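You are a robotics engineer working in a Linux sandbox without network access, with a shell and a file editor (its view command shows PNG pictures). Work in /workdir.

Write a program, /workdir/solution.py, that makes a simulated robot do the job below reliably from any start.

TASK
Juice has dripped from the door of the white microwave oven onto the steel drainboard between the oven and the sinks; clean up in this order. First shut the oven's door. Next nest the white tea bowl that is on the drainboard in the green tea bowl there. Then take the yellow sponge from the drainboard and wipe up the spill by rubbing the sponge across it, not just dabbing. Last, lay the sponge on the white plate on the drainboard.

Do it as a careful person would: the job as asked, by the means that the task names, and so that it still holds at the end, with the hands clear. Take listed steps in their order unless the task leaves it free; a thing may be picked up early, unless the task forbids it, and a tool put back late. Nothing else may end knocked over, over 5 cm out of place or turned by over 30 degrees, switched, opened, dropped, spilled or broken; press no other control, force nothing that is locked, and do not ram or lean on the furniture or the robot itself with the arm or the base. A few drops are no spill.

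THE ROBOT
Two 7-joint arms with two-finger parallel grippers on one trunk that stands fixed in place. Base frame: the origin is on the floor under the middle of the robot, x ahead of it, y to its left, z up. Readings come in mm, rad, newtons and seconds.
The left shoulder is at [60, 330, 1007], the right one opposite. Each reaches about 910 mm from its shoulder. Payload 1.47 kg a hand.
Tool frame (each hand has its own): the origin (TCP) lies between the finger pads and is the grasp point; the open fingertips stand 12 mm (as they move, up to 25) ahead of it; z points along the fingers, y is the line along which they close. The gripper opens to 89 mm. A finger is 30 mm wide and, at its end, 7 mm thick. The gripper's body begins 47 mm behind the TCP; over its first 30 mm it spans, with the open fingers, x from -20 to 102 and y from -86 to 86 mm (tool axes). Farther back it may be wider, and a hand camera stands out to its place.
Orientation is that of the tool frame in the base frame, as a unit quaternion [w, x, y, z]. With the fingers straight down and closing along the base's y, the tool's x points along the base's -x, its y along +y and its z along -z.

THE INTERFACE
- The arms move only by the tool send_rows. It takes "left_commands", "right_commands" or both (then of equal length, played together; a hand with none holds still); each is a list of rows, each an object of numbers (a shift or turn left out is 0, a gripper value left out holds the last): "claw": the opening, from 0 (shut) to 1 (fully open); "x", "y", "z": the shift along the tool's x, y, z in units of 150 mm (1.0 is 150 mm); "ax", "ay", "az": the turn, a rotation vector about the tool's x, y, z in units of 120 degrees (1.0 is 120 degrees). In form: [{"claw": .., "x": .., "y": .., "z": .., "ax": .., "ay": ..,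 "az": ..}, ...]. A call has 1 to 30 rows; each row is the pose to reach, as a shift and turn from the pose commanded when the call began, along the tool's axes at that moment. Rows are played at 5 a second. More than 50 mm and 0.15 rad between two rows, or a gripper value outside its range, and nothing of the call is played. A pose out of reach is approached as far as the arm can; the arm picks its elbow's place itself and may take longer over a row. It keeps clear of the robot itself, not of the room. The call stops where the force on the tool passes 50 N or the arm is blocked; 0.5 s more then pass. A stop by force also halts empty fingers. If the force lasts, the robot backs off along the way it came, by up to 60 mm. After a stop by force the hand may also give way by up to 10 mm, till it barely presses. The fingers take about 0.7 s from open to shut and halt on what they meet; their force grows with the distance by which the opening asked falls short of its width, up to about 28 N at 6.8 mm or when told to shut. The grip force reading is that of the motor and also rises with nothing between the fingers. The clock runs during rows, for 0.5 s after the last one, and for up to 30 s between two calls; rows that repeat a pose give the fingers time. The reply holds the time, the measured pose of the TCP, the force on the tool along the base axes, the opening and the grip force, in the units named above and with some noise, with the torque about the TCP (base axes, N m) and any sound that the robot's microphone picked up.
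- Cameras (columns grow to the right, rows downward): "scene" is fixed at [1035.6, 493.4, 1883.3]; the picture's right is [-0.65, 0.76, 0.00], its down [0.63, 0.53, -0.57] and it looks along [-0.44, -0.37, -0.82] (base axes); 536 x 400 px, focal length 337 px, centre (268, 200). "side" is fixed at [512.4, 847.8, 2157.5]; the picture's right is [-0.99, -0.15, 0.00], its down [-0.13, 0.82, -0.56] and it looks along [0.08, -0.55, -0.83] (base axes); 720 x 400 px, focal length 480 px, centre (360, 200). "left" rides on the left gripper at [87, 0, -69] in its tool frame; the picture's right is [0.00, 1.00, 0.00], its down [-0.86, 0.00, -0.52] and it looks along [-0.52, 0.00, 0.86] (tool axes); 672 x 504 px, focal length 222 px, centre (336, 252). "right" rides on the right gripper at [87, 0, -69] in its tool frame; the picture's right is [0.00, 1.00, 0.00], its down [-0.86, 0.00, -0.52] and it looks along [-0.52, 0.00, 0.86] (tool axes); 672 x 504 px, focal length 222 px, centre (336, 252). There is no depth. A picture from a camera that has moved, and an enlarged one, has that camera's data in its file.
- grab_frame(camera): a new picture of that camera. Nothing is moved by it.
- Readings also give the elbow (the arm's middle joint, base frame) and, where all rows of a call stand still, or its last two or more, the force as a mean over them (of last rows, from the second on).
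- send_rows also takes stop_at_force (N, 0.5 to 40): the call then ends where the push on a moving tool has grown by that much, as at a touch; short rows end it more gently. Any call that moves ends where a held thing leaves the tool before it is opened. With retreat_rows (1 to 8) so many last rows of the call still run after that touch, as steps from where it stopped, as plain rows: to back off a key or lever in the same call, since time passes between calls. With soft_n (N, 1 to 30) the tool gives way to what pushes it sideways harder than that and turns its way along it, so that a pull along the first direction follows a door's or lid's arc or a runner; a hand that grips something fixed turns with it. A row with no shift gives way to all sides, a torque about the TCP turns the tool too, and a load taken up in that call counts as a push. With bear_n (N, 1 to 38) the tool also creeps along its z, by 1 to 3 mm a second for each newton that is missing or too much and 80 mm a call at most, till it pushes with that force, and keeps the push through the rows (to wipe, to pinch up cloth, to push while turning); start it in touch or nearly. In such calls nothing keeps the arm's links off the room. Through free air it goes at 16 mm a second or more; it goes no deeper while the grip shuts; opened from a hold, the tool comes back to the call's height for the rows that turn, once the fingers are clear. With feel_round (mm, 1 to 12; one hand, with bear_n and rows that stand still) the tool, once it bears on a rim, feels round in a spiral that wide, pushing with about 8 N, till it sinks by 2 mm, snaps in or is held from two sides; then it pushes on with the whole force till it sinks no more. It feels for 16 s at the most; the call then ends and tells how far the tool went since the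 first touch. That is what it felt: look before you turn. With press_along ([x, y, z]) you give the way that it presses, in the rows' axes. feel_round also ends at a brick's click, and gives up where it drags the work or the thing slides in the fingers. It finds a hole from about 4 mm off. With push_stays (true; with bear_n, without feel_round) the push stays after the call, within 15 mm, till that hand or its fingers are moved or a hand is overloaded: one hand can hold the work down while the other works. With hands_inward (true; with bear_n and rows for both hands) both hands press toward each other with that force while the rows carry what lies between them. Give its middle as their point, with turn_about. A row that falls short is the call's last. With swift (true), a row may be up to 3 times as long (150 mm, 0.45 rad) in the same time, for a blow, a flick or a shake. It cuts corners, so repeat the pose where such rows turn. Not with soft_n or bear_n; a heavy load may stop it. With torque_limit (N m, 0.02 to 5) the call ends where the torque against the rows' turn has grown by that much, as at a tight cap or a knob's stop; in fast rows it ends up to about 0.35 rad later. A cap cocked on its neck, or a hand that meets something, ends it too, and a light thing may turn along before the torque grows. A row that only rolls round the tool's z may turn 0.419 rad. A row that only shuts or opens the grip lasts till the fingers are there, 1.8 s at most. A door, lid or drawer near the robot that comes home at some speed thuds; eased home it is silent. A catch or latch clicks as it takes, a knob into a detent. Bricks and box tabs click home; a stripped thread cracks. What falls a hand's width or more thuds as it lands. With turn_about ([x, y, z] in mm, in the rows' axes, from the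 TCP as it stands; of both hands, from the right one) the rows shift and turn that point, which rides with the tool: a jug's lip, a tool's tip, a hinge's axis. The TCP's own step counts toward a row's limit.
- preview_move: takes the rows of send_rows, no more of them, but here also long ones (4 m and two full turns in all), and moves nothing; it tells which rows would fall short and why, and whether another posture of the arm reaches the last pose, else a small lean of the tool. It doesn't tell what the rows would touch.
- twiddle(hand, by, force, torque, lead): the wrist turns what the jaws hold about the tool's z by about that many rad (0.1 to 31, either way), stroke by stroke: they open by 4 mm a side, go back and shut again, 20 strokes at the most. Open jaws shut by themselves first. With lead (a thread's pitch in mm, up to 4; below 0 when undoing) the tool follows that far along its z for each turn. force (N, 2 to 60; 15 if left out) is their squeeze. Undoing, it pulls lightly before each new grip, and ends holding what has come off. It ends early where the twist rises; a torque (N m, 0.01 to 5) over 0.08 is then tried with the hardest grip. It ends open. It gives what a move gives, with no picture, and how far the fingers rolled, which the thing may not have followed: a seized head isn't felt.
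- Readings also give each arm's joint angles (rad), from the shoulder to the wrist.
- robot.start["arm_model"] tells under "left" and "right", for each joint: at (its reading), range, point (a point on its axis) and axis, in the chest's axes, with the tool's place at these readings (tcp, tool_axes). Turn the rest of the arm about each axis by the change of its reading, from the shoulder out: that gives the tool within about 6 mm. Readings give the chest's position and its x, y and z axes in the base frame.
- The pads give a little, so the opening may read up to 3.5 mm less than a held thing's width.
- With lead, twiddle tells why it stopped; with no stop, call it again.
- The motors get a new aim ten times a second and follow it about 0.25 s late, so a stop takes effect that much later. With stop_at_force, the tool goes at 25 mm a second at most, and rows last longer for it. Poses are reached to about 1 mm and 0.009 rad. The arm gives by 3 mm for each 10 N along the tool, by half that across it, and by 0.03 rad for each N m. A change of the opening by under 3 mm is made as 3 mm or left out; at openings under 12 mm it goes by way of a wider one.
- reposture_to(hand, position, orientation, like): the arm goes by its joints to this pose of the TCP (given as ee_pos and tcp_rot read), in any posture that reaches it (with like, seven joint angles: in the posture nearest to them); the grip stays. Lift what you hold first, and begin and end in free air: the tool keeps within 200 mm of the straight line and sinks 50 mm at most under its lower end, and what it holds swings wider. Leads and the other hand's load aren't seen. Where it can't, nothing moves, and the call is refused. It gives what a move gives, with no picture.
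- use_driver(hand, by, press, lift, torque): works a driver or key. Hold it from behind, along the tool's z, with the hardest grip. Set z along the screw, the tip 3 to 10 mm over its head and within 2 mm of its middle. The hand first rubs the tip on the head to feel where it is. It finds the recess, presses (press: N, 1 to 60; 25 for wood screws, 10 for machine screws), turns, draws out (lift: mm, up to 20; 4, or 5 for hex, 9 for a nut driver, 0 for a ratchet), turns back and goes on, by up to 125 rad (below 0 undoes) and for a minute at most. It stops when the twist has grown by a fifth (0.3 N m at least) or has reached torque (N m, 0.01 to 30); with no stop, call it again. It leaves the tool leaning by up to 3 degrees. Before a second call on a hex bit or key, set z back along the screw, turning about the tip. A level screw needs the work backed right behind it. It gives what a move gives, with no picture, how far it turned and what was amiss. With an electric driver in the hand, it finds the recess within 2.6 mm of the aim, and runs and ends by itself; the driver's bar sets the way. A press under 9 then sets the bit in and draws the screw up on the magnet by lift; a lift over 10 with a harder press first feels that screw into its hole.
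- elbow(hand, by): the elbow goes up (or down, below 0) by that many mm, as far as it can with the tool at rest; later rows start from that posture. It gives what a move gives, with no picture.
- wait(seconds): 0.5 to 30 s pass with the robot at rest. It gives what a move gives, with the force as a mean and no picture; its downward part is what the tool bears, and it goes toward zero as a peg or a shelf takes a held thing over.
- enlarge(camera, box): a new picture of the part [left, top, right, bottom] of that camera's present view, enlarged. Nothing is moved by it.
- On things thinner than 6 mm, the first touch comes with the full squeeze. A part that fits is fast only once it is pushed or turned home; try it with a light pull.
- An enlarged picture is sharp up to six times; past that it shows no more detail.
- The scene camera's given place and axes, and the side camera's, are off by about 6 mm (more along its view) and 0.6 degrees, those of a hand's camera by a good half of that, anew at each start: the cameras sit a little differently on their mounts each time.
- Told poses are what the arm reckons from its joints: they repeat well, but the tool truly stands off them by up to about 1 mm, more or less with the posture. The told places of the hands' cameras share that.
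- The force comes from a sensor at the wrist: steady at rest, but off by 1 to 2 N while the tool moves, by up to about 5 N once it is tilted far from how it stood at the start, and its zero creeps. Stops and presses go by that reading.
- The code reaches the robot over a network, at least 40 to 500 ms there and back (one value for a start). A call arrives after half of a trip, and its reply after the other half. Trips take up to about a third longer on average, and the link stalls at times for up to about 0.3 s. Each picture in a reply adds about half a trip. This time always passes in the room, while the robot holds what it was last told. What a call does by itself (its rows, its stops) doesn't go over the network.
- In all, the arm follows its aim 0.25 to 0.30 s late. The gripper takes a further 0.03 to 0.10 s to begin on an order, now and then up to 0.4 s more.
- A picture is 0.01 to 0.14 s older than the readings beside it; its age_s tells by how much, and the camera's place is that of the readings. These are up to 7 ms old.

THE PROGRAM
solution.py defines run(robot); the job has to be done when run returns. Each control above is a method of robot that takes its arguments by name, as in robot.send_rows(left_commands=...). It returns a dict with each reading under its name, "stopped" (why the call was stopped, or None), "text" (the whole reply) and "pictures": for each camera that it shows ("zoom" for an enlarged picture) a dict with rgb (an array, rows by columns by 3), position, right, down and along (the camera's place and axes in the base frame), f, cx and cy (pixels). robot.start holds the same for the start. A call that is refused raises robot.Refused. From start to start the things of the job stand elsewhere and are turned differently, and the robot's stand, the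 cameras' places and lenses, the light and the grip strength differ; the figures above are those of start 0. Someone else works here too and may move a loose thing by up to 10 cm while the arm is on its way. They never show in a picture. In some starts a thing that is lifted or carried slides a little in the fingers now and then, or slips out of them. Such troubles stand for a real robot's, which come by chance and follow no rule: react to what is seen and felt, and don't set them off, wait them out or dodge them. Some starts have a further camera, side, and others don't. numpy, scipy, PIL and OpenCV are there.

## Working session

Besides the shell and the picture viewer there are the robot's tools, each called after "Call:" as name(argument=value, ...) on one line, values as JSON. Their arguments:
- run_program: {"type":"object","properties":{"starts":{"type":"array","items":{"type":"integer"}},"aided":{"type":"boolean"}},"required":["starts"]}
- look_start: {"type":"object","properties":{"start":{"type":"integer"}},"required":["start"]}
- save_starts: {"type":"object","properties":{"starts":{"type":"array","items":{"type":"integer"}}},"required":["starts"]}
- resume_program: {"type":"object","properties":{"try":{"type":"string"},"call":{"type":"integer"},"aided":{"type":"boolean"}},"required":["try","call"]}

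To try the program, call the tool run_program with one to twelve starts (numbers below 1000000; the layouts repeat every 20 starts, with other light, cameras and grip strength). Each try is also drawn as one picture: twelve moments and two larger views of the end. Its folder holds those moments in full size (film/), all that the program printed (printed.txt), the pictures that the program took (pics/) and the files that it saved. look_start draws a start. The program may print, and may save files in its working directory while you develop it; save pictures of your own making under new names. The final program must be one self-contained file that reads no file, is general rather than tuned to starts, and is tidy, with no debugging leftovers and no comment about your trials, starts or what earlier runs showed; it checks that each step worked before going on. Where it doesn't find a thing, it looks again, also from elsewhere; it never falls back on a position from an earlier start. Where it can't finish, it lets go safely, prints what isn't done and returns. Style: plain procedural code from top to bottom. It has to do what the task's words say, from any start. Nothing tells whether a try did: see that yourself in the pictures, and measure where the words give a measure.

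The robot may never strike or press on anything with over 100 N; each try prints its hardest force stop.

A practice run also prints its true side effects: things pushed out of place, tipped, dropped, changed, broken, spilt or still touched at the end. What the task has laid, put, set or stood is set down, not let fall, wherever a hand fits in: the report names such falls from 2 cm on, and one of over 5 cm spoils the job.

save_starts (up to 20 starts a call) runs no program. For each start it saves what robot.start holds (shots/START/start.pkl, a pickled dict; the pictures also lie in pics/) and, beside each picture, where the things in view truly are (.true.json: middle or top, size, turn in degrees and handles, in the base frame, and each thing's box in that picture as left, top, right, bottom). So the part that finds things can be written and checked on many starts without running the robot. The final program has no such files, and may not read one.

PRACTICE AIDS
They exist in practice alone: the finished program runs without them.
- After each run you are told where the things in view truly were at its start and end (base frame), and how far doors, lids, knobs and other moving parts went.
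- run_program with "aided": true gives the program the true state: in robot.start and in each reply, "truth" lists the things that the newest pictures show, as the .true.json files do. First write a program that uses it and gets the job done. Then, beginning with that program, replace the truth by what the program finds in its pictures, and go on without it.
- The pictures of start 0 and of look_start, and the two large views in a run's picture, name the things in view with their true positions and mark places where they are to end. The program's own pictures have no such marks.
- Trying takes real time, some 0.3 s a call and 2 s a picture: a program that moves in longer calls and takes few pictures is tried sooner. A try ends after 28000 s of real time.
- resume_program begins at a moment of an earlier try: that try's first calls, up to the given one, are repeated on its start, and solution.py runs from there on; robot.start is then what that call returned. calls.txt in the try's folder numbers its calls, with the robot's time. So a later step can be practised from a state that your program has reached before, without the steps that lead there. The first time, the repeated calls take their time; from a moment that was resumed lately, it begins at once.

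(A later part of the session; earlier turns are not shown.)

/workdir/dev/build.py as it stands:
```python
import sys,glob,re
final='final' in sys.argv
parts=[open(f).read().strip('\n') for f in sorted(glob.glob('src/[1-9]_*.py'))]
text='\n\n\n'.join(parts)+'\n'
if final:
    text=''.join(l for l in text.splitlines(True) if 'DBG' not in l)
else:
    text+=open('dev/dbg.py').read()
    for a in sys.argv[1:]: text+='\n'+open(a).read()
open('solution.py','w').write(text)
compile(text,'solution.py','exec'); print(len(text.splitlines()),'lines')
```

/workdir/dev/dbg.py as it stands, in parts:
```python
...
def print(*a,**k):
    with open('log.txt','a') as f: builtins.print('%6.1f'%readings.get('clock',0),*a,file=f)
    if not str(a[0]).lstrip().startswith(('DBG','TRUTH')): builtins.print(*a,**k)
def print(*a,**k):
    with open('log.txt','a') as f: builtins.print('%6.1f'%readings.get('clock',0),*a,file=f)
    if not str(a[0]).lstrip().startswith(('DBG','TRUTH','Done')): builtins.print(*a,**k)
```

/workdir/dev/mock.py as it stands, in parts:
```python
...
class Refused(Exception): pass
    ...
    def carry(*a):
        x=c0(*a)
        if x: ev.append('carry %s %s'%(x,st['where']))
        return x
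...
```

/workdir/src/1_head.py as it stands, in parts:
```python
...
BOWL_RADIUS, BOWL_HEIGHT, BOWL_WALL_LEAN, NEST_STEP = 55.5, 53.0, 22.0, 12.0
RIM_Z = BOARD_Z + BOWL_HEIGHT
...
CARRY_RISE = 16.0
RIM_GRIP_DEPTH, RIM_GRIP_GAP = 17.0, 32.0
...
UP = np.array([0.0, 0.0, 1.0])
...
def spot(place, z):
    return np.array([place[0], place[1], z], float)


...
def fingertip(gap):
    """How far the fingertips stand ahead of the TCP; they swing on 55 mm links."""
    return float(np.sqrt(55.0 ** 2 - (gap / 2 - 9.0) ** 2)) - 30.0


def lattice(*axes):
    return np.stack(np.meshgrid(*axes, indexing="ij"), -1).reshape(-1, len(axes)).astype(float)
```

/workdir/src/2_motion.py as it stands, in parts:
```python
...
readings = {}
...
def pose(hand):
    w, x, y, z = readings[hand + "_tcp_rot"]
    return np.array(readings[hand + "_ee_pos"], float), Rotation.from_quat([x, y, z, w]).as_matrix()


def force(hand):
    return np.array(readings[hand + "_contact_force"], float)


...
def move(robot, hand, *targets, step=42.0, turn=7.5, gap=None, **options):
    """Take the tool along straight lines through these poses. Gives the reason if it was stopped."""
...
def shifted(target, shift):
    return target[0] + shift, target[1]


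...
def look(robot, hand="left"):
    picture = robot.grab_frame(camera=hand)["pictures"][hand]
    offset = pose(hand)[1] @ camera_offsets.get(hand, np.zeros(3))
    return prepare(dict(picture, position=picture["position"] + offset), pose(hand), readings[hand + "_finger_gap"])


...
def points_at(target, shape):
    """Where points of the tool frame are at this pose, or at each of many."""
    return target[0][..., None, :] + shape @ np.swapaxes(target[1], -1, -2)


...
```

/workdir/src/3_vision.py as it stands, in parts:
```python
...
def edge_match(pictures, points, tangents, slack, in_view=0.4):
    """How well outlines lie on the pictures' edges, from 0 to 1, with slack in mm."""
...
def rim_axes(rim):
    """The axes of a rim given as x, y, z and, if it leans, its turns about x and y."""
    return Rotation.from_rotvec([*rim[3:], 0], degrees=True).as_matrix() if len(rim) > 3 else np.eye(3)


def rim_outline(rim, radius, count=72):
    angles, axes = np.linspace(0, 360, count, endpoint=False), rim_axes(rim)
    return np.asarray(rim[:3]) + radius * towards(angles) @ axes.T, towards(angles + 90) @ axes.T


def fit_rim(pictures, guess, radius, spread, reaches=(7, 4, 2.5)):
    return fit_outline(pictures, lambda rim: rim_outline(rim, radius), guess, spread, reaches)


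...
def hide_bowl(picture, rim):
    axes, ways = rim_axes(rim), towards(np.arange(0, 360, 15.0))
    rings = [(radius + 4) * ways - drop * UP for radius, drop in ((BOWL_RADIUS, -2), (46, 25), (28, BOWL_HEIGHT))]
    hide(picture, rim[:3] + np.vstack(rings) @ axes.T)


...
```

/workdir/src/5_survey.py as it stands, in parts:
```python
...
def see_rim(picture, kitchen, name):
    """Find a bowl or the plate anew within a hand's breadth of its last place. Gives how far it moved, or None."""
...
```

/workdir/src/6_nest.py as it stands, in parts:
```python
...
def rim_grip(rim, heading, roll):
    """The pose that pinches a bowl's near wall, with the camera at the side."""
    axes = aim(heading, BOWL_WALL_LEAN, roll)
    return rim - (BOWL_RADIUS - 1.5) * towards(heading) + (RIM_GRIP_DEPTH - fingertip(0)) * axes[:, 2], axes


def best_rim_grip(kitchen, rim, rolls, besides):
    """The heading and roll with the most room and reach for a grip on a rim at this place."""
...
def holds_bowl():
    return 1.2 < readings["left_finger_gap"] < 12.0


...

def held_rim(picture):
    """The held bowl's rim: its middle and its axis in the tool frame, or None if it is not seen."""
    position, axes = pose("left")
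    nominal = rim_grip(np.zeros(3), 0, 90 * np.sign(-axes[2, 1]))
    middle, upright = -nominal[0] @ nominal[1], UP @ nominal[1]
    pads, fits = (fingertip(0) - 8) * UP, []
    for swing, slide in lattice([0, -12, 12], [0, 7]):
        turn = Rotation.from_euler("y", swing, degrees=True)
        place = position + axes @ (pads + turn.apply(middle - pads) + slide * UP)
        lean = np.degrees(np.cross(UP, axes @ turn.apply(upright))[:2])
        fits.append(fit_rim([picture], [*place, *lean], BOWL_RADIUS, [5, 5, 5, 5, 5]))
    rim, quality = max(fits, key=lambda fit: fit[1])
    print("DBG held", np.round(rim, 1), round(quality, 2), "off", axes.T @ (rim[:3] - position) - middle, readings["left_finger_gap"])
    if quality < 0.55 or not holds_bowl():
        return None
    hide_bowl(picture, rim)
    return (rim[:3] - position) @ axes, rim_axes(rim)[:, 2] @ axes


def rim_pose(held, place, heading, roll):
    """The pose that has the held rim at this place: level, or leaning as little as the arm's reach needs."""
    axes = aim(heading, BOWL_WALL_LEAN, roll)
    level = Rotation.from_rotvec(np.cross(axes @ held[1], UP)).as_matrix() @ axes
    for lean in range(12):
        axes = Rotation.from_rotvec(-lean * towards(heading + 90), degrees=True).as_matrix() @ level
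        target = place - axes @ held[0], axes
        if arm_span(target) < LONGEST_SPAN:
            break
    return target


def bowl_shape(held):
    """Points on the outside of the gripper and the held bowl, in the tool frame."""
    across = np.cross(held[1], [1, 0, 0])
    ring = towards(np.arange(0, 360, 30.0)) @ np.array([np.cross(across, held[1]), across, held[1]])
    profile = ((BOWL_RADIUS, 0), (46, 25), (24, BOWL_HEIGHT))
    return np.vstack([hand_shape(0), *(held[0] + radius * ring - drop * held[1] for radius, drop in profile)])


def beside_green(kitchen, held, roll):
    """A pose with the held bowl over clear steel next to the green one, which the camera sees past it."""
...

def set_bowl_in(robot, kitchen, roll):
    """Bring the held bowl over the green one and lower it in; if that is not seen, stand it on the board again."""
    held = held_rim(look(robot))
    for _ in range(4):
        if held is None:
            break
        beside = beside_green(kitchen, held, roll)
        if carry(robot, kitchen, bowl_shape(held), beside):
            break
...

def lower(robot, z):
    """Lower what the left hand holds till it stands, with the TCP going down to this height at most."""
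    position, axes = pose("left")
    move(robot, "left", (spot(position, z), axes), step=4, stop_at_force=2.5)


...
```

```bash
cd /workdir && for d in runs/021*; do echo == $d; grep -E "FAULT|short|Done|Not|NEST|Beginning|true|laid|DBG juice" $d/log.txt | cut -c1-170; done
```

```text
== runs/021_start64
  51.6 Done: shut the oven's door
  69.5 DBG juice 2812 1.0 [[649.9808728590425, -54.08585688886973], [793.9808728590425, 85.91414311113027]]
  87.2 DBG FAULT tea bowl [732. 145. 973.] 0.0 23.6 [] [([735.0, 114.0, 880.0], 10, None), ([832.0, 146.0, 877.0], 0, None)]
  98.7 DBG true [([735.0, 114.0, 880.0], 10), ([832.0, 146.0, 877.0], 0)]
 105.7 DBG juice 2541 1.0 [[649.9808728590425, -54.08585688886973], [793.9808728590425, 85.91414311113027]]
 111.9 DBG juice 2552 1.0 [[649.9808728590425, -54.08585688886973], [793.9808728590425, 85.91414311113027]]
 118.3 DBG juice 2446 1.0 [[649.9808728590425, -54.08585688886973], [793.9808728590425, 85.91414311113027]]
 125.7 DBG juice 2197 0.81 [[649.9808728590425, -54.08585688886973], [793.9808728590425, 85.91414311113027]]
 154.0 DBG true [([848.0, 153.0, 889.0], 0), ([849.0, 153.0, 877.0], 0)]
 160.9 DBG juice 2812 1.0 [[649.9808728590425, -54.08585688886973], [793.9808728590425, 85.91414311113027]]
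 160.9 Done: nest the tea bowls
 225.6 DBG FAULT sponge [583.  82. 915.] 39.9 0.0 [] [([592.0, 83.0, 868.0], None, 885.0)]
 240.3 DBG juice 0 0.95 [[649.9808728590425, -54.08585688886973], [793.9808728590425, 85.91414311113027]]
 254.1 DBG juice 0 0.96 [[649.9808728590425, -54.08585688886973], [793.9808728590425, 85.91414311113027]]
 264.2 DBG laid [618.5 459.8 874.3] [-0.3 -0.2  1. ]
 274.1 DBG juice 0 1.0 [[649.9808728590425, -54.08585688886973], [793.9808728590425, 85.91414311113027]]
 274.1 Done: wipe up the juice and lay the sponge on the plate
== runs/021_start70
  41.2 Done: shut the oven's door
  57.5 DBG juice 2793 0.99 [[646.5938308382949, -48.01870275738034], [788.5938308382949, 89.98129724261966]]
  70.9 DBG FAULT tea bowl [628. 208. 976.] 3.2 25.8 [] [([685.0, 196.0, 929.0], 6, None), ([760.0, 214.0, 877.0], 0, None)]
  89.2 DBG true [([761.0, 214.0, 891.0], 1), ([760.0, 214.0, 877.0], 0)]
  95.6 DBG juice 2786 1.0 [[646.5938308382949, -48.01870275738034], [788.5938308382949, 89.98129724261966]]
  95.6 Done: nest the tea bowls
 135.8 DBG FAULT sponge [769.  34. 906.] 41.2 2.9 [] [([772.0, 33.0, 868.0], None, 886.0)]
 152.0 DBG juice 0 0.96 [[646.5938308382949, -48.01870275738034], [788.5938308382949, 89.98129724261966]]
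 159.8 DBG laid [617.  434.1 888.7] [-0.5  0.3  1.4]
 167.9 DBG juice 0 1.0 [[646.5938308382949, -48.01870275738034], [788.5938308382949, 89.98129724261966]]
 167.9 Done: wipe up the juice and lay the sponge on the plate
== runs/021_start77
  46.1 Done: shut the oven's door
  63.4 DBG juice 2879 1.0 [[646.474790915434, -51.89115373141371], [788.474790915434, 88.10884626858629]]
  78.9 DBG FAULT tea bowl [718. 219. 974.] 6.8 27.9 [] [([773.0, 209.0, 921.0], 10, None), ([856.0, 229.0, 877.0], 0, None)]
 110.9 DBG true [([801.0, 225.0, 877.0], 0)]
 117.7 DBG juice 2865 1.0 [[646.474790915434, -51.89115373141371], [788.474790915434, 88.10884626858629]]
 123.6 DBG juice 2727 1.0 [[646.474790915434, -51.89115373141371], [788.474790915434, 88.10884626858629]]
 129.8 DBG juice 2880 1.0 [[646.474790915434, -51.89115373141371], [788.474790915434, 88.10884626858629]]
 129.8 NEST FAILED not found: green
 129.8 Done: nest the tea bowls
 198.2 DBG juice 0 0.92 [[646.474790915434, -51.89115373141371], [788.474790915434, 88.10884626858629]]
 198.2 DBG FAULT sponge [619. 137. 915.] 39.5 0.1 [] [([616.0, 131.0, 868.0], None, 885.0)]
 212.1 DBG juice 0 0.98 [[646.474790915434, -51.89115373141371], [788.474790915434, 88.10884626858629]]
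 225.1 DBG juice 0 0.92 [[646.474790915434, -51.89115373141371], [788.474790915434, 88.10884626858629]]
 227.5 DBG juice 0 0.98 [[646.474790915434, -51.89115373141371], [788.474790915434, 88.10884626858629]]
 236.2 DBG laid [614.1 392.8 875.3] [-0.2  0.2  1.9]
 244.6 DBG juice 0 1.0 [[646.474790915434, -51.89115373141371], [788.474790915434, 88.10884626858629]]
 244.6 Done: wipe up the juice and lay the sponge on the plate
== runs/021_start88
  53.5 Done: shut the oven's door
  74.0 DBG juice 2858 0.98 [[643.7657090885684, -100.63600160662983], [783.7657090885684, 39.36399839337017]]
  92.9 DBG FAULT tea bowl [601. 106. 975.] 0.0 22.3 [] [([639.0, 92.0, 877.0], 0, None), ([799.0, 94.0, 877.0], 0, None)]
 104.3 DBG true [([639.0, 92.0, 877.0], 0), ([799.0, 94.0, 877.0], 0)]
 112.1 DBG juice 2867 0.96 [[643.7657090885684, -100.63600160662983], [783.7657090885684, 39.36399839337017]]
 143.2 DBG true [([797.0, 95.0, 891.0], 4), ([799.0, 94.0, 877.0], 0)]
 151.1 DBG juice 2854 1.0 [[643.7657090885684, -100.63600160662983], [783.7657090885684, 39.36399839337017]]
 151.1 Done: nest the tea bowls
 181.6 DBG FAULT sponge [874. 324. 977.] 39.9 0.0 [] [([864.0, 331.0, 868.0], None, 885.0)]
 199.2 DBG juice 2869 1.0 [[643.7657090885684, -100.63600160662983], [783.7657090885684, 39.36399839337017]]
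 269.2 DBG juice 0 0.97 [[643.7657090885684, -100.63600160662983], [783.7657090885684, 39.36399839337017]]
 280.0 DBG laid [658.2 350.7 874.8] [0.5 0.7 0. ]
 290.4 DBG juice 0 1.0 [[643.7657090885684, -100.63600160662983], [783.7657090885684, 39.36399839337017]]
 290.4 Done: wipe up the juice and lay the sponge on the plate
```

```bash
cd /workdir && awk '$1>=70 && $1<=112' runs/021_start77/log.txt | grep -v "960.0" | cut -c1-220; echo; awk '$1>=68 && $1<=90' runs/021_start70/log.txt | grep -v "960.0" | cut -c1-220; echo;  awk '$1>=130 && $1<=162' runs/021_start70/log.txt | grep -v "960.0" | cut -c1-220
```

```text
  70.7 DBG rim 55.5 [575.6 121.  904.1] 0.64
  76.1    TRUTH t 76.1 tea bowl [575.0, 121.0, 893.0] yaw 145.0 tilt 1 tcp [523. 142. 928.]
  76.1 DBG held [574.  119.5 919.7   1.3  -0.6] 0.99 off [1.9 1.4 0.7] 4.8
  76.1 DBG carry 0 [586. 174. 928.] [650. 205. 927.]
  78.9    TRUTH t 78.9 tea bowl [705.0, 195.0, 893.0] yaw 159.0 tilt 0 tcp [649. 204. 928.]
  78.9 DBG held [704.  194.8 918.8   0.2   0.1] 0.87 off [1.9 1.8 1.4] 4.8
  78.9 DBG rim 55.5 [839.5 223.8 903.8] 0.92
  78.9 DBG FAULT tea bowl [718. 219. 974.] 6.8 27.9 [] [([773.0, 209.0, 921.0], 10, None), ([856.0, 229.0, 877.0], 0, None)]
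  84.2    TRUTH t 84.2 tea bowl [773.0, 209.0, 921.0] yaw 165.0 tilt 10 tcp [718. 219. 974.]
  84.2    TRUTH t 84.2 tea bowl [856.0, 229.0, 877.0] yaw 179.0 tilt 0 tcp [718. 219. 974.]
  84.2 DBG stopped the held thing left the tool [717.5 219.4 974.5] [-0.8  0.1  0. ]
  84.2 DBG held [772.2 207.2 960.1   6.3   4.8] 0.64 off [4.6 3.4 6.5] 6.8
  84.2 DBG not seen green
  86.1    TRUTH t 86.1 tea bowl [705.0, 196.0, 923.0] yaw 165.0 tilt 10 tcp [650. 206. 976.]
  86.1 DBG carry 0 [647. 206. 976.] [645. 207. 927.]
  87.8    TRUTH t 87.8 tea bowl [705.0, 192.0, 880.0] yaw 164.0 tilt 8 tcp [646. 207. 927.]
  87.8 DBG held [687.6 193.6 936.6  10.8   6.1] 0.55 off [  8.6   7.4 -15.3] 6.8
  87.8 DBG rim 55.5 [848.5 226.6 904.3] 0.91
  90.8    TRUTH t 90.8 tea bowl [873.0, 214.0, 917.0] yaw 165.0 tilt 19 tcp [808. 237. 951.]
  90.8    TRUTH t 90.8 tea bowl [946.0, 271.0, 877.0] yaw -161.0 tilt 0 tcp [808. 237. 951.]
  90.8 DBG held [847.2 224.4 961.7 -11.2   2.1] 0.71 off [  9.   11.4 -10.8] 6.8
  90.8 DBG not seen green
  93.5    TRUTH t 93.5 tea bowl [706.0, 192.0, 907.0] yaw 164.0 tilt 8 tcp [645. 208. 951.]
  93.5 DBG carry 0 [658. 209. 951.] [670. 210. 910.]
  95.2    TRUTH t 95.2 tea bowl [738.0, 196.0, 880.0] yaw 165.0 tilt 13 tcp [670. 210. 912.]
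  95.2 DBG held [732.1 198.1 905.9  -7.4 -11. ] 0.99 off [ 2.7  2.3 13.8] 6.8
  95.2 DBG rim 55.5 [935.9 267.8 903.3] 0.89
  95.2 DBG carry 0 [705. 223. 938.] [739. 235. 938.]
  97.8    TRUTH t 97.8 tea bowl [800.0, 229.0, 890.0] yaw 168.0 tilt 1 tcp [740. 236. 935.]
  97.8 DBG held [774.4 221.9 942.5   5.1   9.6] 0.81 off [ 10.7  14.3 -20.2] 6.8
  97.8 DBG rim 55.5 [940.5 269.3 903.7] 0.9
 101.0    TRUTH t 101.0 tea bowl [978.0, 268.0, 924.0] yaw 166.0 tilt 18 tcp [909. 281. 949.]
 101.0    TRUTH t 101.0 tea bowl [1048.0, 307.0, 878.0] yaw -169.0 tilt 4 tcp [909. 281. 949.]
 101.0 DBG held [970.3 272.9 948.8  -9.5 -15.1] 0.94 off [ 3.6  2.1 12.1] 6.8
 101.0 DBG not seen green
 103.8    TRUTH t 103.8 tea bowl [800.0, 227.0, 906.0] yaw 166.0 tilt 5 tcp [740. 236. 950.]
 106.4    TRUTH t 106.4 tea bowl [801.0, 227.0, 879.0] yaw 166.0 tilt 6 tcp [740. 236. 920.]
 106.4 DBG stopped stopped in row 10 (left hand): the force on the tool changed by as much as was asked; the commanded pose now lies on the row's line, as far along as the tool got [739.7 236.5 919.9] [-0.2  0.1  0.3]
 107.9    TRUTH t 107.9 tea bowl [801.0, 225.0, 877.0] yaw 161.0 tilt 0 tcp [740. 237. 922.]
 110.9 DBG true [([801.0, 225.0, 877.0], 0)]

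  69.1    TRUTH t 69.1 tea bowl [590.0, 139.0, 893.0] yaw -148.0 tilt 1 tcp [537. 157. 928.]
  69.1 DBG held [588.1 138.1 919.6   0.6   0.3] 0.99 off [0.3 2.3 0.8] 4.3
  69.1 DBG carry 0 [549. 177. 928.] [561. 198. 927.]
  70.9    TRUTH t 70.9 tea bowl [617.0, 189.0, 892.0] yaw -138.0 tilt 0 tcp [561. 198. 927.]
  70.9 DBG held [615.6 188.7 917.5   0.2   0. ] 0.96 off [-0.1  2.3  2.1] 4.3
  70.9 DBG rim 55.5 [751.2 210.6 903.4] 0.95
  70.9 DBG FAULT tea bowl [628. 208. 976.] 3.2 25.8 [] [([685.0, 196.0, 929.0], 6, None), ([760.0, 214.0, 877.0], 0, None)]
  75.5    TRUTH t 75.5 tea bowl [685.0, 196.0, 929.0] yaw -137.0 tilt 6 tcp [628. 208. 976.]
  75.5    TRUTH t 75.5 tea bowl [760.0, 214.0, 877.0] yaw -82.0 tilt 0 tcp [628. 208. 976.]
  75.5 DBG stopped the held thing left the tool [627.9 208.2 976.4] [-0.7  0.3 -0.3]
  75.5 DBG held [665.4 194.8 976.1   1.   11. ] 0.74 off [  7.   13.8 -12.6] 3.2
  75.5 DBG not seen green
  77.3    TRUTH t 77.3 tea bowl [617.0, 187.0, 930.0] yaw -137.0 tilt 6 tcp [560. 199. 976.]
  77.3 DBG carry 0 [568. 199. 976.] [575. 199. 912.]
  79.1    TRUTH t 79.1 tea bowl [640.0, 186.0, 879.0] yaw -137.0 tilt 9 tcp [575. 199. 912.]
  79.1 DBG held [631.6 187.2 906.5  -4.6  -7.2] 0.96 off [1.8 4.9 8.4] 3.2
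  79.1 DBG rim 55.5 [753.9 211.5 903.5] 0.93
  81.9    TRUTH t 81.9 tea bowl [759.0, 212.0, 939.0] yaw -137.0 tilt 1 tcp [699. 221. 981.]
  81.9 DBG held [757.1 211.3 965.4   0.7  -1.3] 0.99 off [ 0.9  2.8 11.5] 2.8
  81.9 DBG rim 55.5 [757.9 214.3 902.6] 0.77
  85.0    TRUTH t 85.0 tea bowl [760.0, 214.0, 891.0] yaw -137.0 tilt 1 tcp [700. 224. 933.]
  85.0 DBG inside [700.4 223.7 932.9] [699.9 224.2 931.9] [-1.2 -0.5  0.4]
  89.2 DBG true [([761.0, 214.0, 891.0], 1), ([760.0, 214.0, 877.0], 0)]

 131.4    TRUTH t 131.4 sponge [681.0, -15.0, 867.0] yaw None tilt None tcp [678.  -8. 889.]
 134.6    TRUTH t 134.6 sponge [782.0, 55.0, 867.0] yaw None tilt None tcp [779.  62. 888.]
 134.6 DBG rubbed [-2.8 -1.   5.9] 7.6
 135.8    TRUTH t 135.8 sponge [785.0, 58.0, 876.0] yaw None tilt None tcp [780.  65. 903.]
 135.8 DBG carry 0 [775.  49. 905.] [769.  34. 905.]
 135.8 DBG FAULT sponge [769.  34. 906.] 41.2 2.9 [] [([772.0, 33.0, 868.0], None, 886.0)]
 140.7    TRUTH t 140.7 sponge [772.0, 33.0, 868.0] yaw None tilt None tcp [769.  34. 906.]
 140.7 DBG stopped the held thing left the tool [769.3  34.  906.1] [-0.7  0.6  1.7]
 140.7 DBG carry 0 [730.  50. 906.] [690.  65. 905.]
 142.5    TRUTH t 142.5 sponge [696.0, 62.0, 868.0] yaw None tilt None tcp [690.  66. 905.]
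 144.8 DBG stopped stopped in row 8 (left hand): the force on the tool changed by as much as was asked; the commanded pose now lies on the row's line, as far along as the tool got [691.1  63.7 898.1] [0.1 0.1 6.2]
 144.8 DBG rub [[661.1  -3.  857. ]
 148.6    TRUTH t 148.6 sponge [688.0, 56.0, 867.0] yaw None tilt None tcp [686.  62. 898.]
 148.6 DBG rubbed [-1.5 -2.4  6.1] 4.0
 149.8    TRUTH t 149.8 sponge [691.0, 64.0, 871.0] yaw None tilt None tcp [688.  66. 913.]
 149.8 DBG carry 0 [633.  76. 915.] [578.  86. 915.]
 152.0    TRUTH t 152.0 sponge [581.0, 85.0, 873.0] yaw None tilt None tcp [578.  86. 916.]
 152.0 DBG juice 0 0.96 [[646.5938308382949, -48.01870275738034], [788.5938308382949, 89.98129724261966]]
 152.0 DBG carry 15 [587. 258. 933.] [596. 430. 933.]
 156.2    TRUTH t 156.2 sponge [600.0, 430.0, 889.0] yaw None tilt None tcp [598. 430. 932.]
 156.2 DBG rim 97.0 [617.3 434.3 878.7] 0.95
 156.2 DBG carry 0 [606. 432. 933.] [614. 434. 933.]
 157.8    TRUTH t 157.8 sponge [617.0, 434.0, 890.0] yaw None tilt None tcp [614. 433. 933.]
 159.8    TRUTH t 159.8 sponge [618.0, 434.0, 877.0] yaw None tilt None tcp [613. 433. 917.]
 159.8 DBG stopped stopped in row 7 (left hand): the force on the tool changed by as much as was asked; the commanded pose now lies on the row's line, as far along as the tool got [613.3 433.2 916.6] [-0.5  0.3  1.4]
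 159.8 DBG laid [617.  434.1 888.7] [-0.5  0.3  1.4]
```

View /workdir/runs/021_start77/film.png

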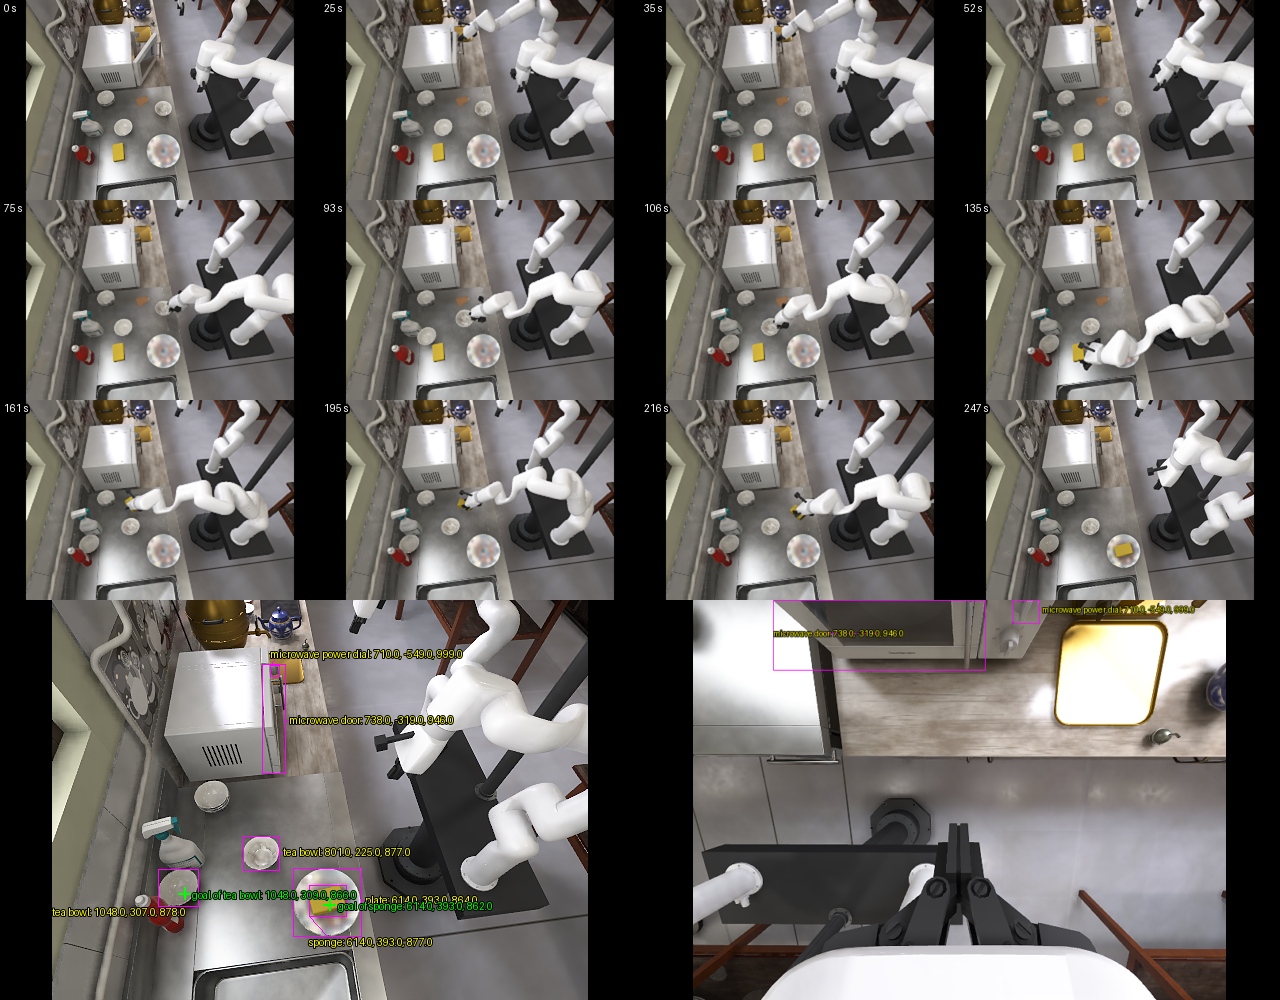

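```bash
cd /workdir && cat runs/021_start77/pics/$(ls runs/021_start77/pics | grep left.json | sed -n 9p); echo; grep -h "DBG held" runs/01[2349]*/log.txt runs/020*/log.txt | sed 's/.*\] \([0-9.]*\) off/\1/' | tr -d '[]' | awk '{print $1,$2,$3,$4,$5}' > /tmp/h.txt; python3 - <<'E'
import numpy as np
a=np.loadtxt('/tmp/h.txt'); print(len(a)); np.set_printoptions(precision=2,suppress=True)
print(np.percentile(a,[0,2,5,10,50,90,98,100],axis=0))
print(a[a[:,0]<0.85])
E
grep -c grab_frame runs/021_start77/calls.txt; ls runs/021_start77/pics/*png | wc -l
```

```text
{"position": [612.4, 123.6, 993.4], "right": [-0.921, 0.1201, -0.3707], "down": [-0.0707, 0.8841, 0.462], "along": [0.3832, 0.4517, -0.8057], "f": 222.2, "cx": 336.0, "cy": 252.0, "age_s": 0.051}
112
[[ 0.87 -1.    0.4  -1.3   2.6 ]
 [ 0.89 -0.38  0.82 -1.1   2.7 ]
 [ 0.91 -0.2   1.16 -0.8   2.8 ]
 [ 0.92  0.21  1.2  -0.09  2.9 ]
 [ 0.99  1.2   1.9   1.15  5.65]
 [ 0.99  2.4   3.1   3.69  7.3 ]
 [ 1.    3.86  3.5   7.21  7.76]
 [ 1.    4.1   4.1   8.1   7.8 ]]
[]
34
38
```

```bash
cd /workdir && python3 - <<'E'
f='src/6_nest.py'
t=open(f).read()
a=t.index('def held_rim'); b=t.index('def rim_pose')
t=t[:a]+'''def held_rim(picture):
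    """The held bowl's rim: its middle and its axis in the tool frame. None if it is not seen or has slid far."""
    position, axes = pose("left")
    nominal = rim_grip(np.zeros(3), 0, 90 * np.sign(-axes[2, 1]))
    middle, upright = -nominal[0] @ nominal[1], UP @ nominal[1]
    tips, guesses = fingertip(0) * UP, []
    for nod, swing, slide in lattice(np.arange(-16, 17, 4), np.arange(-20, 21, 4), np.arange(0, 17, 4)):
        turn = Rotation.from_rotvec([nod, swing, 0], degrees=True)
        place = position + axes @ (tips + turn.apply(middle - tips + slide * UP))
        guesses.append([*place, *np.degrees(np.cross(UP, axes @ turn.apply(upright))[:2])])
    outlines = np.array([rim_outline(guess, BOWL_RADIUS, 36) for guess in guesses])
    match = edge_match([picture], outlines[:, 0], outlines[:, 1], 3.0)
    fits = [fit_rim([picture], guesses[k], BOWL_RADIUS, [5] * 5) for k in np.argsort(-match)[:6]]
    rim, quality = max(fits, key=lambda fit: fit[1])
    held = (rim[:3] - position) @ axes, rim_axes(rim)[:, 2] @ axes
    depth = (held[0] - tips) @ held[1]
    print("DBG held", np.round(rim, 1), round(quality, 2), "off", held[0] - middle, readings["left_finger_gap"], "depth", round(depth, 1))
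    if quality < 0.75 or abs(depth - RIM_GRIP_DEPTH + 3) > 7 or not holds_bowl():
        return None
    hide_bowl(picture, rim)
    return held


'''+t[b:]
a=t.index('def set_bowl_in'); b=t.index('def lower(')
t=t[:a]+'''def lower_into_green(robot, kitchen, held, heading, roll):
    """Lower the held bowl till it sits, or till the outer finger is just above the green bowl's rim."""
    inside = rim_pose(held, kitchen["green"] + NEST_STEP * UP, heading, roll)
    lowest = points_at(inside, lattice([-15, 15], [-9, 9], [fingertip(0)]))[:, 2].min()
    inside = shifted(inside, max(RIM_Z + 1.5 - lowest, 0) * UP)
    move(robot, "left", (spot(inside[0], pose("left")[0][2]), inside[1]), inside, step=5, stop_at_force=2.5)
    print("DBG inside", pose("left")[0], inside[0], force("left"))


def set_bowl_in(robot, kitchen, roll):
    """Bring the held bowl over the green one and lower it in; if that goes amiss, stand it on the board again."""
    held = held_rim(look(robot))
    for _ in range(4):
        if held is None or carry(robot, kitchen, bowl_shape(held), beside_green(kitchen, held, roll)):
            break
        beside, picture = pose("left"), look(robot)
        held = held_rim(picture)
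        moved = None if held is None else see_rim(picture, kitchen, "green")
        if moved is None:
            break
        if moved > 20:
            continue
        heading = best_rim_grip(kitchen, kitchen["green"] + 30 * UP, [roll], ("green",))[0]
        over = rim_pose(held, kitchen["green"] + (BOWL_HEIGHT + CARRY_RISE) * UP, heading, roll)
        raised = spot(beside[0], over[0][2]), beside[1]
        stopped = move(robot, "left", raised, over, step=25)
        if not holds_bowl():
            return
        picture = look(robot)
        held_now = held_rim(picture)
        moved = 0.0 if held_now is None else see_rim(picture, kitchen, "green")
        if not stopped and moved is not None and moved < 20:
            lower_into_green(robot, kitchen, held_now or held, heading, roll)
            return
        move(robot, "left", shifted(pose("left"), 20 * UP), shifted(raised, 20 * UP), step=25)
        held = held_rim(look(robot))
    if holds_bowl():
        lower(robot, RIM_Z)


'''+t[b:]
open(f,'w').write(t)
E
cat > dev/slide.py <<'E'
import zlib
class Slider:
    """Lets the held bowl slide part way, without a stop (development only)."""
    def __init__(s,robot):
        s.r=robot; s.start=robot.start; s.Refused=robot.Refused
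        s.rng=np.random.default_rng(zlib.crc32(np.ascontiguousarray(robot.start['pictures']['left']['rgb']).tobytes()))
        s.n=int(s.rng.integers(0,3))
    def __getattr__(s,k): return getattr(s.r,k)
    def send_rows(s,**kw):
        rows=kw.get('left_commands')
        if rows and 'claw' not in rows[0] and holds_bowl() and len(kw)==1 and s.n>=0:
            s.n-=1
            if s.n<0:
                r=s.r.send_rows(**kw)
                g=r['left_finger_gap']
                s.r.send_rows(left_commands=[{'claw':(g+SL_OPEN)/89}]*1+[{'claw':0}]*3)
                r=s.r.send_rows(left_commands=[{'claw':0}]*2)
                print('DBG FAULT slide',np.round(r['left_ee_pos']),g,r['left_finger_gap'],[(t['centre'],t.get('tilt')) for t in r.get('truth',[]) if t['name']=='tea bowl' and t['centre'][0]<950])
                return r
        return s.r.send_rows(**kw)
SL_OPEN=8
_run=run
def wipe_and_lay(robot,kitchen): pass
def run(robot): _run(Slider(robot))
E
cat >> dev/nowipe.py <<'E'
def wipe_and_lay(robot,kitchen): pass
E
python3 dev/build.py dev/fault.py dev/nowipe.py
```

```text
1352 lines
```

Call:
run_program(starts=[77,70], aided=true)

```text
start 77: the program ran to its end; ended at 128 s after 76 calls; force stops 0; side effects: none; picture: runs/022_start77/film.png
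truly, at the start (base frame, mm): microwave door middle [650.0, -303.0, 946.0], turned to 30.0 degrees (shut 0.0, open 100.0); tea bowl middle [578.0, 122.0, 877.0], turned 147.0 degrees; tea bowl middle [846.0, 226.0, 877.0], turned -174.0 degrees; sponge middle [880.0, 370.0, 868.0]; plate middle [614.0, 393.0, 864.0], turned -145.0 degrees; microwave power dial middle [710.0, -549.0, 999.0], turned to 180.0 degrees (shut 0.0, open 180.0); microwave timer dial middle [710.0, -549.0, 902.0], turned to 0.0 degrees (shut 0.0, open 300.0)
truly, at the end (base frame, mm): microwave door middle [738.0, -319.0, 946.0], turned to -0.0 degrees (shut 0.0, open 100.0); tea bowl middle [838.0, 232.0, 891.0], turned 110.0 degrees; tea bowl middle [840.0, 231.0, 877.0], turned 169.0 degrees; sponge middle [880.0, 370.0, 868.0]; plate middle [614.0, 393.0, 864.0], turned -145.0 degrees; microwave power dial middle [710.0, -549.0, 999.0], turned to 180.0 degrees (shut 0.0, open 180.0)
truly, parts that move: microwave door turns from 0 (shut) to 100 (open) degrees: 30 at the start, -0 to 30 on the way, -0 at the end; microwave power dial turns from 0 (shut) to 180 (open) degrees: 180 at the start, 180 to 180 on the way, 180 at the end; microwave timer dial turns from 0 (shut) to 300 (open) degrees: 0 at the start, 0 to 0 on the way, 0 at the end; microwave turntable turns from 0 (shut) to 90 (open) degrees: 0 at the start, 0 to 0 on the way, 0 at the end; samovar switch turns from 0 (shut) to 90 (open) degrees: 0 at the start, 0 to 0 on the way, 0 at the end; samovar tap key turns from 0 (shut) to 90 (open) degrees: 0 at the start, 0 to 0 on the way, 0 at the end; glasswasher start button slides from 0 (shut) to 2 (open) mm: -0 at the start, -0 to -0 on the way, -0 at the end;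 glasswasher program dial turns from 0 (shut) to 240 (open) degrees: 0 at the start, 0 to 0 on the way, 0 at the end

start 70: the program ran to its end; ended at 109 s after 68 calls; force stops 0; side effects: used piala tipped; used piala was dropped, not set down; picture: runs/022_start70/film.png
truly, at the start (base frame, mm): microwave door middle [650.0, -303.0, 946.0], turned to 30.0 degrees (shut 0.0, open 100.0); tea bowl middle [593.0, 137.0, 877.0], turned -148.0 degrees; tea bowl middle [757.0, 213.0, 877.0], turned -85.0 degrees; sponge middle [880.0, 370.0, 868.0]; plate middle [618.0, 433.0, 864.0], turned -30.0 degrees; microwave power dial middle [710.0, -548.0, 999.0], turned to 180.0 degrees (shut 0.0, open 180.0); microwave timer dial middle [710.0, -548.0, 902.0], turned to 0.0 degrees (shut 0.0, open 300.0)
truly, at the end (base frame, mm): microwave door middle [738.0, -319.0, 946.0], turned to -0.0 degrees (shut 0.0, open 100.0); tea bowl middle [661.0, 197.0, 883.0], turned -128.0 degrees; tea bowl middle [758.0, 211.0, 877.0], turned -73.0 degrees; sponge middle [880.0, 370.0, 868.0]; plate middle [618.0, 433.0, 864.0], turned -30.0 degrees; microwave power dial middle [710.0, -548.0, 999.0], turned to 180.0 degrees (shut 0.0, open 180.0)
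truly, parts that move: microwave door turns from 0 (shut) to 100 (open) degrees: 30 at the start, -0 to 30 on the way, -0 at the end; microwave power dial turns from 0 (shut) to 180 (open) degrees: 180 at the start, 180 to 180 on the way, 180 at the end; microwave timer dial turns from 0 (shut) to 300 (open) degrees: 0 at the start, 0 to 0 on the way, 0 at the end; microwave turntable turns from 0 (shut) to 90 (open) degrees: 0 at the start, 0 to 0 on the way, 0 at the end; samovar switch turns from 0 (shut) to 90 (open) degrees: 0 at the start, 0 to 0 on the way, 0 at the end; samovar tap key turns from 0 (shut) to 90 (open) degrees: 0 at the start, 0 to 0 on the way, 0 at the end; glasswasher start button slides from 0 (shut) to 2 (open) mm: -0 at the start, -0 to -0 on the way, -0 at the end; glasswasher program dial turns from 0 (shut) to 240 (open) degrees: 0 at the start, 0 to 0 on the way, 0 at the end
NEST FAILED not found: white
```

```bash
cd /workdir && for d in runs/022*; do echo == $d; awk '$1>=62' $d/log.txt | grep -E "FAULT|held|carry|not seen|stopped|inside|Done|Not|NEST|Beginning|true|TRUTH.*bowl" | grep -v "\[960" | cut -c1-170; done; python3 dev/build.py dev/slide.py
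```

```text
== runs/022_start70
  71.6    TRUTH t 71.6 tea bowl [589.0, 138.0, 894.0] yaw -148.0 tilt 0 tcp [536. 156. 929.]
  71.6 DBG held [587.6 138.  920.6   0.2  -0.1] 0.99 off [-0.2  2.1  0.4] 4.3 depth 14.4
  71.6 DBG carry 0 [548. 177. 929.] [560. 197. 927.]
  73.4    TRUTH t 73.4 tea bowl [617.0, 188.0, 893.0] yaw -138.0 tilt 1 tcp [561. 197. 927.]
  73.4 DBG held [615.2 187.8 918.3  -0.    0.1] 0.99 off [-0.4  2.5  1. ] 4.3 depth 13.8
  73.4 DBG FAULT tea bowl [629. 208. 980.] 0.0 23.2 [] [([661.0, 197.0, 883.0], 38, None), ([758.0, 211.0, 877.0], 0, None)]
  78.2    TRUTH t 78.2 tea bowl [661.0, 197.0, 883.0] yaw -128.0 tilt 38 tcp [629. 208. 980.]
  78.2 DBG stopped the held thing left the tool [629.1 208.3 980.3] [-0.1  0.2 -0.5]
  82.6 DBG true [([661.0, 197.0, 883.0], 38), ([758.0, 211.0, 877.0], 0)]
 105.2 NEST FAILED not found: white
 105.2 Done: nest the tea bowls
 105.2 Done: wipe up the juice and lay the sponge on the plate
== runs/022_start77
  66.3 DBG not seen white
  72.0    TRUTH t 72.0 tea bowl [575.0, 121.0, 877.0] yaw 145.0 tilt 1 tcp [522. 143. 910.]
  73.3    TRUTH t 73.3 tea bowl [575.0, 120.0, 893.0] yaw 145.0 tilt 1 tcp [523. 141. 928.]
  73.3 DBG held [573.5 118.7 919.2   1.3  -0.6] 0.99 off [1.9 1.6 0.7] 5.1 depth 14.3
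  73.3 DBG carry 0 [586. 173. 928.] [650. 205. 927.]
  76.2    TRUTH t 76.2 tea bowl [706.0, 198.0, 893.0] yaw 159.0 tilt 0 tcp [650. 206. 928.]
  76.2 DBG held [704.6 196.9 919.4   0.   -0.2] 0.84 off [2.  1.6 1.1] 5.1 depth 14.0
  76.2 DBG FAULT tea bowl [718. 220. 980.] 0.0 22.5 [] [([722.0, 209.0, 877.0], 0, None), ([840.0, 231.0, 877.0], 0, None)]
  81.6    TRUTH t 81.6 tea bowl [722.0, 209.0, 877.0] yaw 109.0 tilt 0 tcp [718. 220. 980.]
  81.6    TRUTH t 81.6 tea bowl [840.0, 231.0, 877.0] yaw 169.0 tilt 0 tcp [718. 220. 980.]
  81.6 DBG stopped the held thing left the tool [717.8 219.8 980. ] [-0.3  0.2  0.2]
  86.5 DBG true [([722.0, 209.0, 877.0], 0), ([840.0, 231.0, 877.0], 0)]
 105.6    TRUTH t 105.6 tea bowl [720.0, 209.0, 893.0] yaw 107.0 tilt 1 tcp [664. 219. 928.]
 105.6 DBG held [714.8 207.1 922.1   0.4   2.1] 0.93 off [ 2.2  3.7 -2.6] 6.5 depth 18.2
 105.6 DBG carry 0 [656. 214. 928.] [648. 209. 923.]
 107.7    TRUTH t 107.7 tea bowl [705.0, 202.0, 891.0] yaw 111.0 tilt 2 tcp [647. 209. 924.]
 107.7 DBG held [699.2 200.  918.5   0.2  -0.3] 0.9 off [ 2.6  3.9 -1.5] 6.5 depth 16.8
 110.6    TRUTH t 110.6 tea bowl [841.0, 231.0, 944.0] yaw 110.0 tilt 1 tcp [784. 239. 977.]
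 110.6 DBG held [838.9 230.2 969.4   0.6  -1.6] 1.0 off [0.9 2.  2. ] 6.5 depth 13.2
 114.0    TRUTH t 114.0 tea bowl [839.0, 232.0, 895.0] yaw 111.0 tilt 1 tcp [783. 239. 930.]
 114.0 DBG inside [782.7 239.4 930.1] [783.9 239.3 930.6] [-0.2 -0.1 -0.9]
 115.5    TRUTH t 115.5 tea bowl [838.0, 232.0, 891.0] yaw 110.0 tilt 4 tcp [783. 239. 930.]
 118.7 DBG true [([838.0, 232.0, 891.0], 4), ([840.0, 231.0, 877.0], 0)]
 125.7 Done: nest the tea bowls
 125.7 Done: wipe up the juice and lay the sponge on the plate
1340 lines
```

```bash
cd /workdir && python3 - <<'E'
import glob,re,numpy as np
for d in sorted(glob.glob('runs/01[0239]_*')+glob.glob('runs/020_*')):
    t=open(d+'/log.txt').read()
    z=[float(re.split(r'\s+',m.strip())[2]) for m in re.findall(r'DBG held.*off \[([^\]]*)\]',t)]
    s=[]
    for m in re.finditer(r'sponge \[([^\]]*)\].*tcp \[([^\]]*)\]',t):
        c=np.array(m[1].split(','),float); p=np.array(m[2].split(),float)
        if np.linalg.norm(c-p)<50 and p[2]>903: s.append(int(p[2]-c[2]))
    print(d[5:],'bowl z',z,'sponge drop',s[:1],min(s or [0]),max(s or [0]))
E
```

```text
Traceback (most recent call last):
  File "<stdin>", line 3, in <module>
FileNotFoundError: [Errno 2] No such file or directory: 'runs/010_start0/log.txt'
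```

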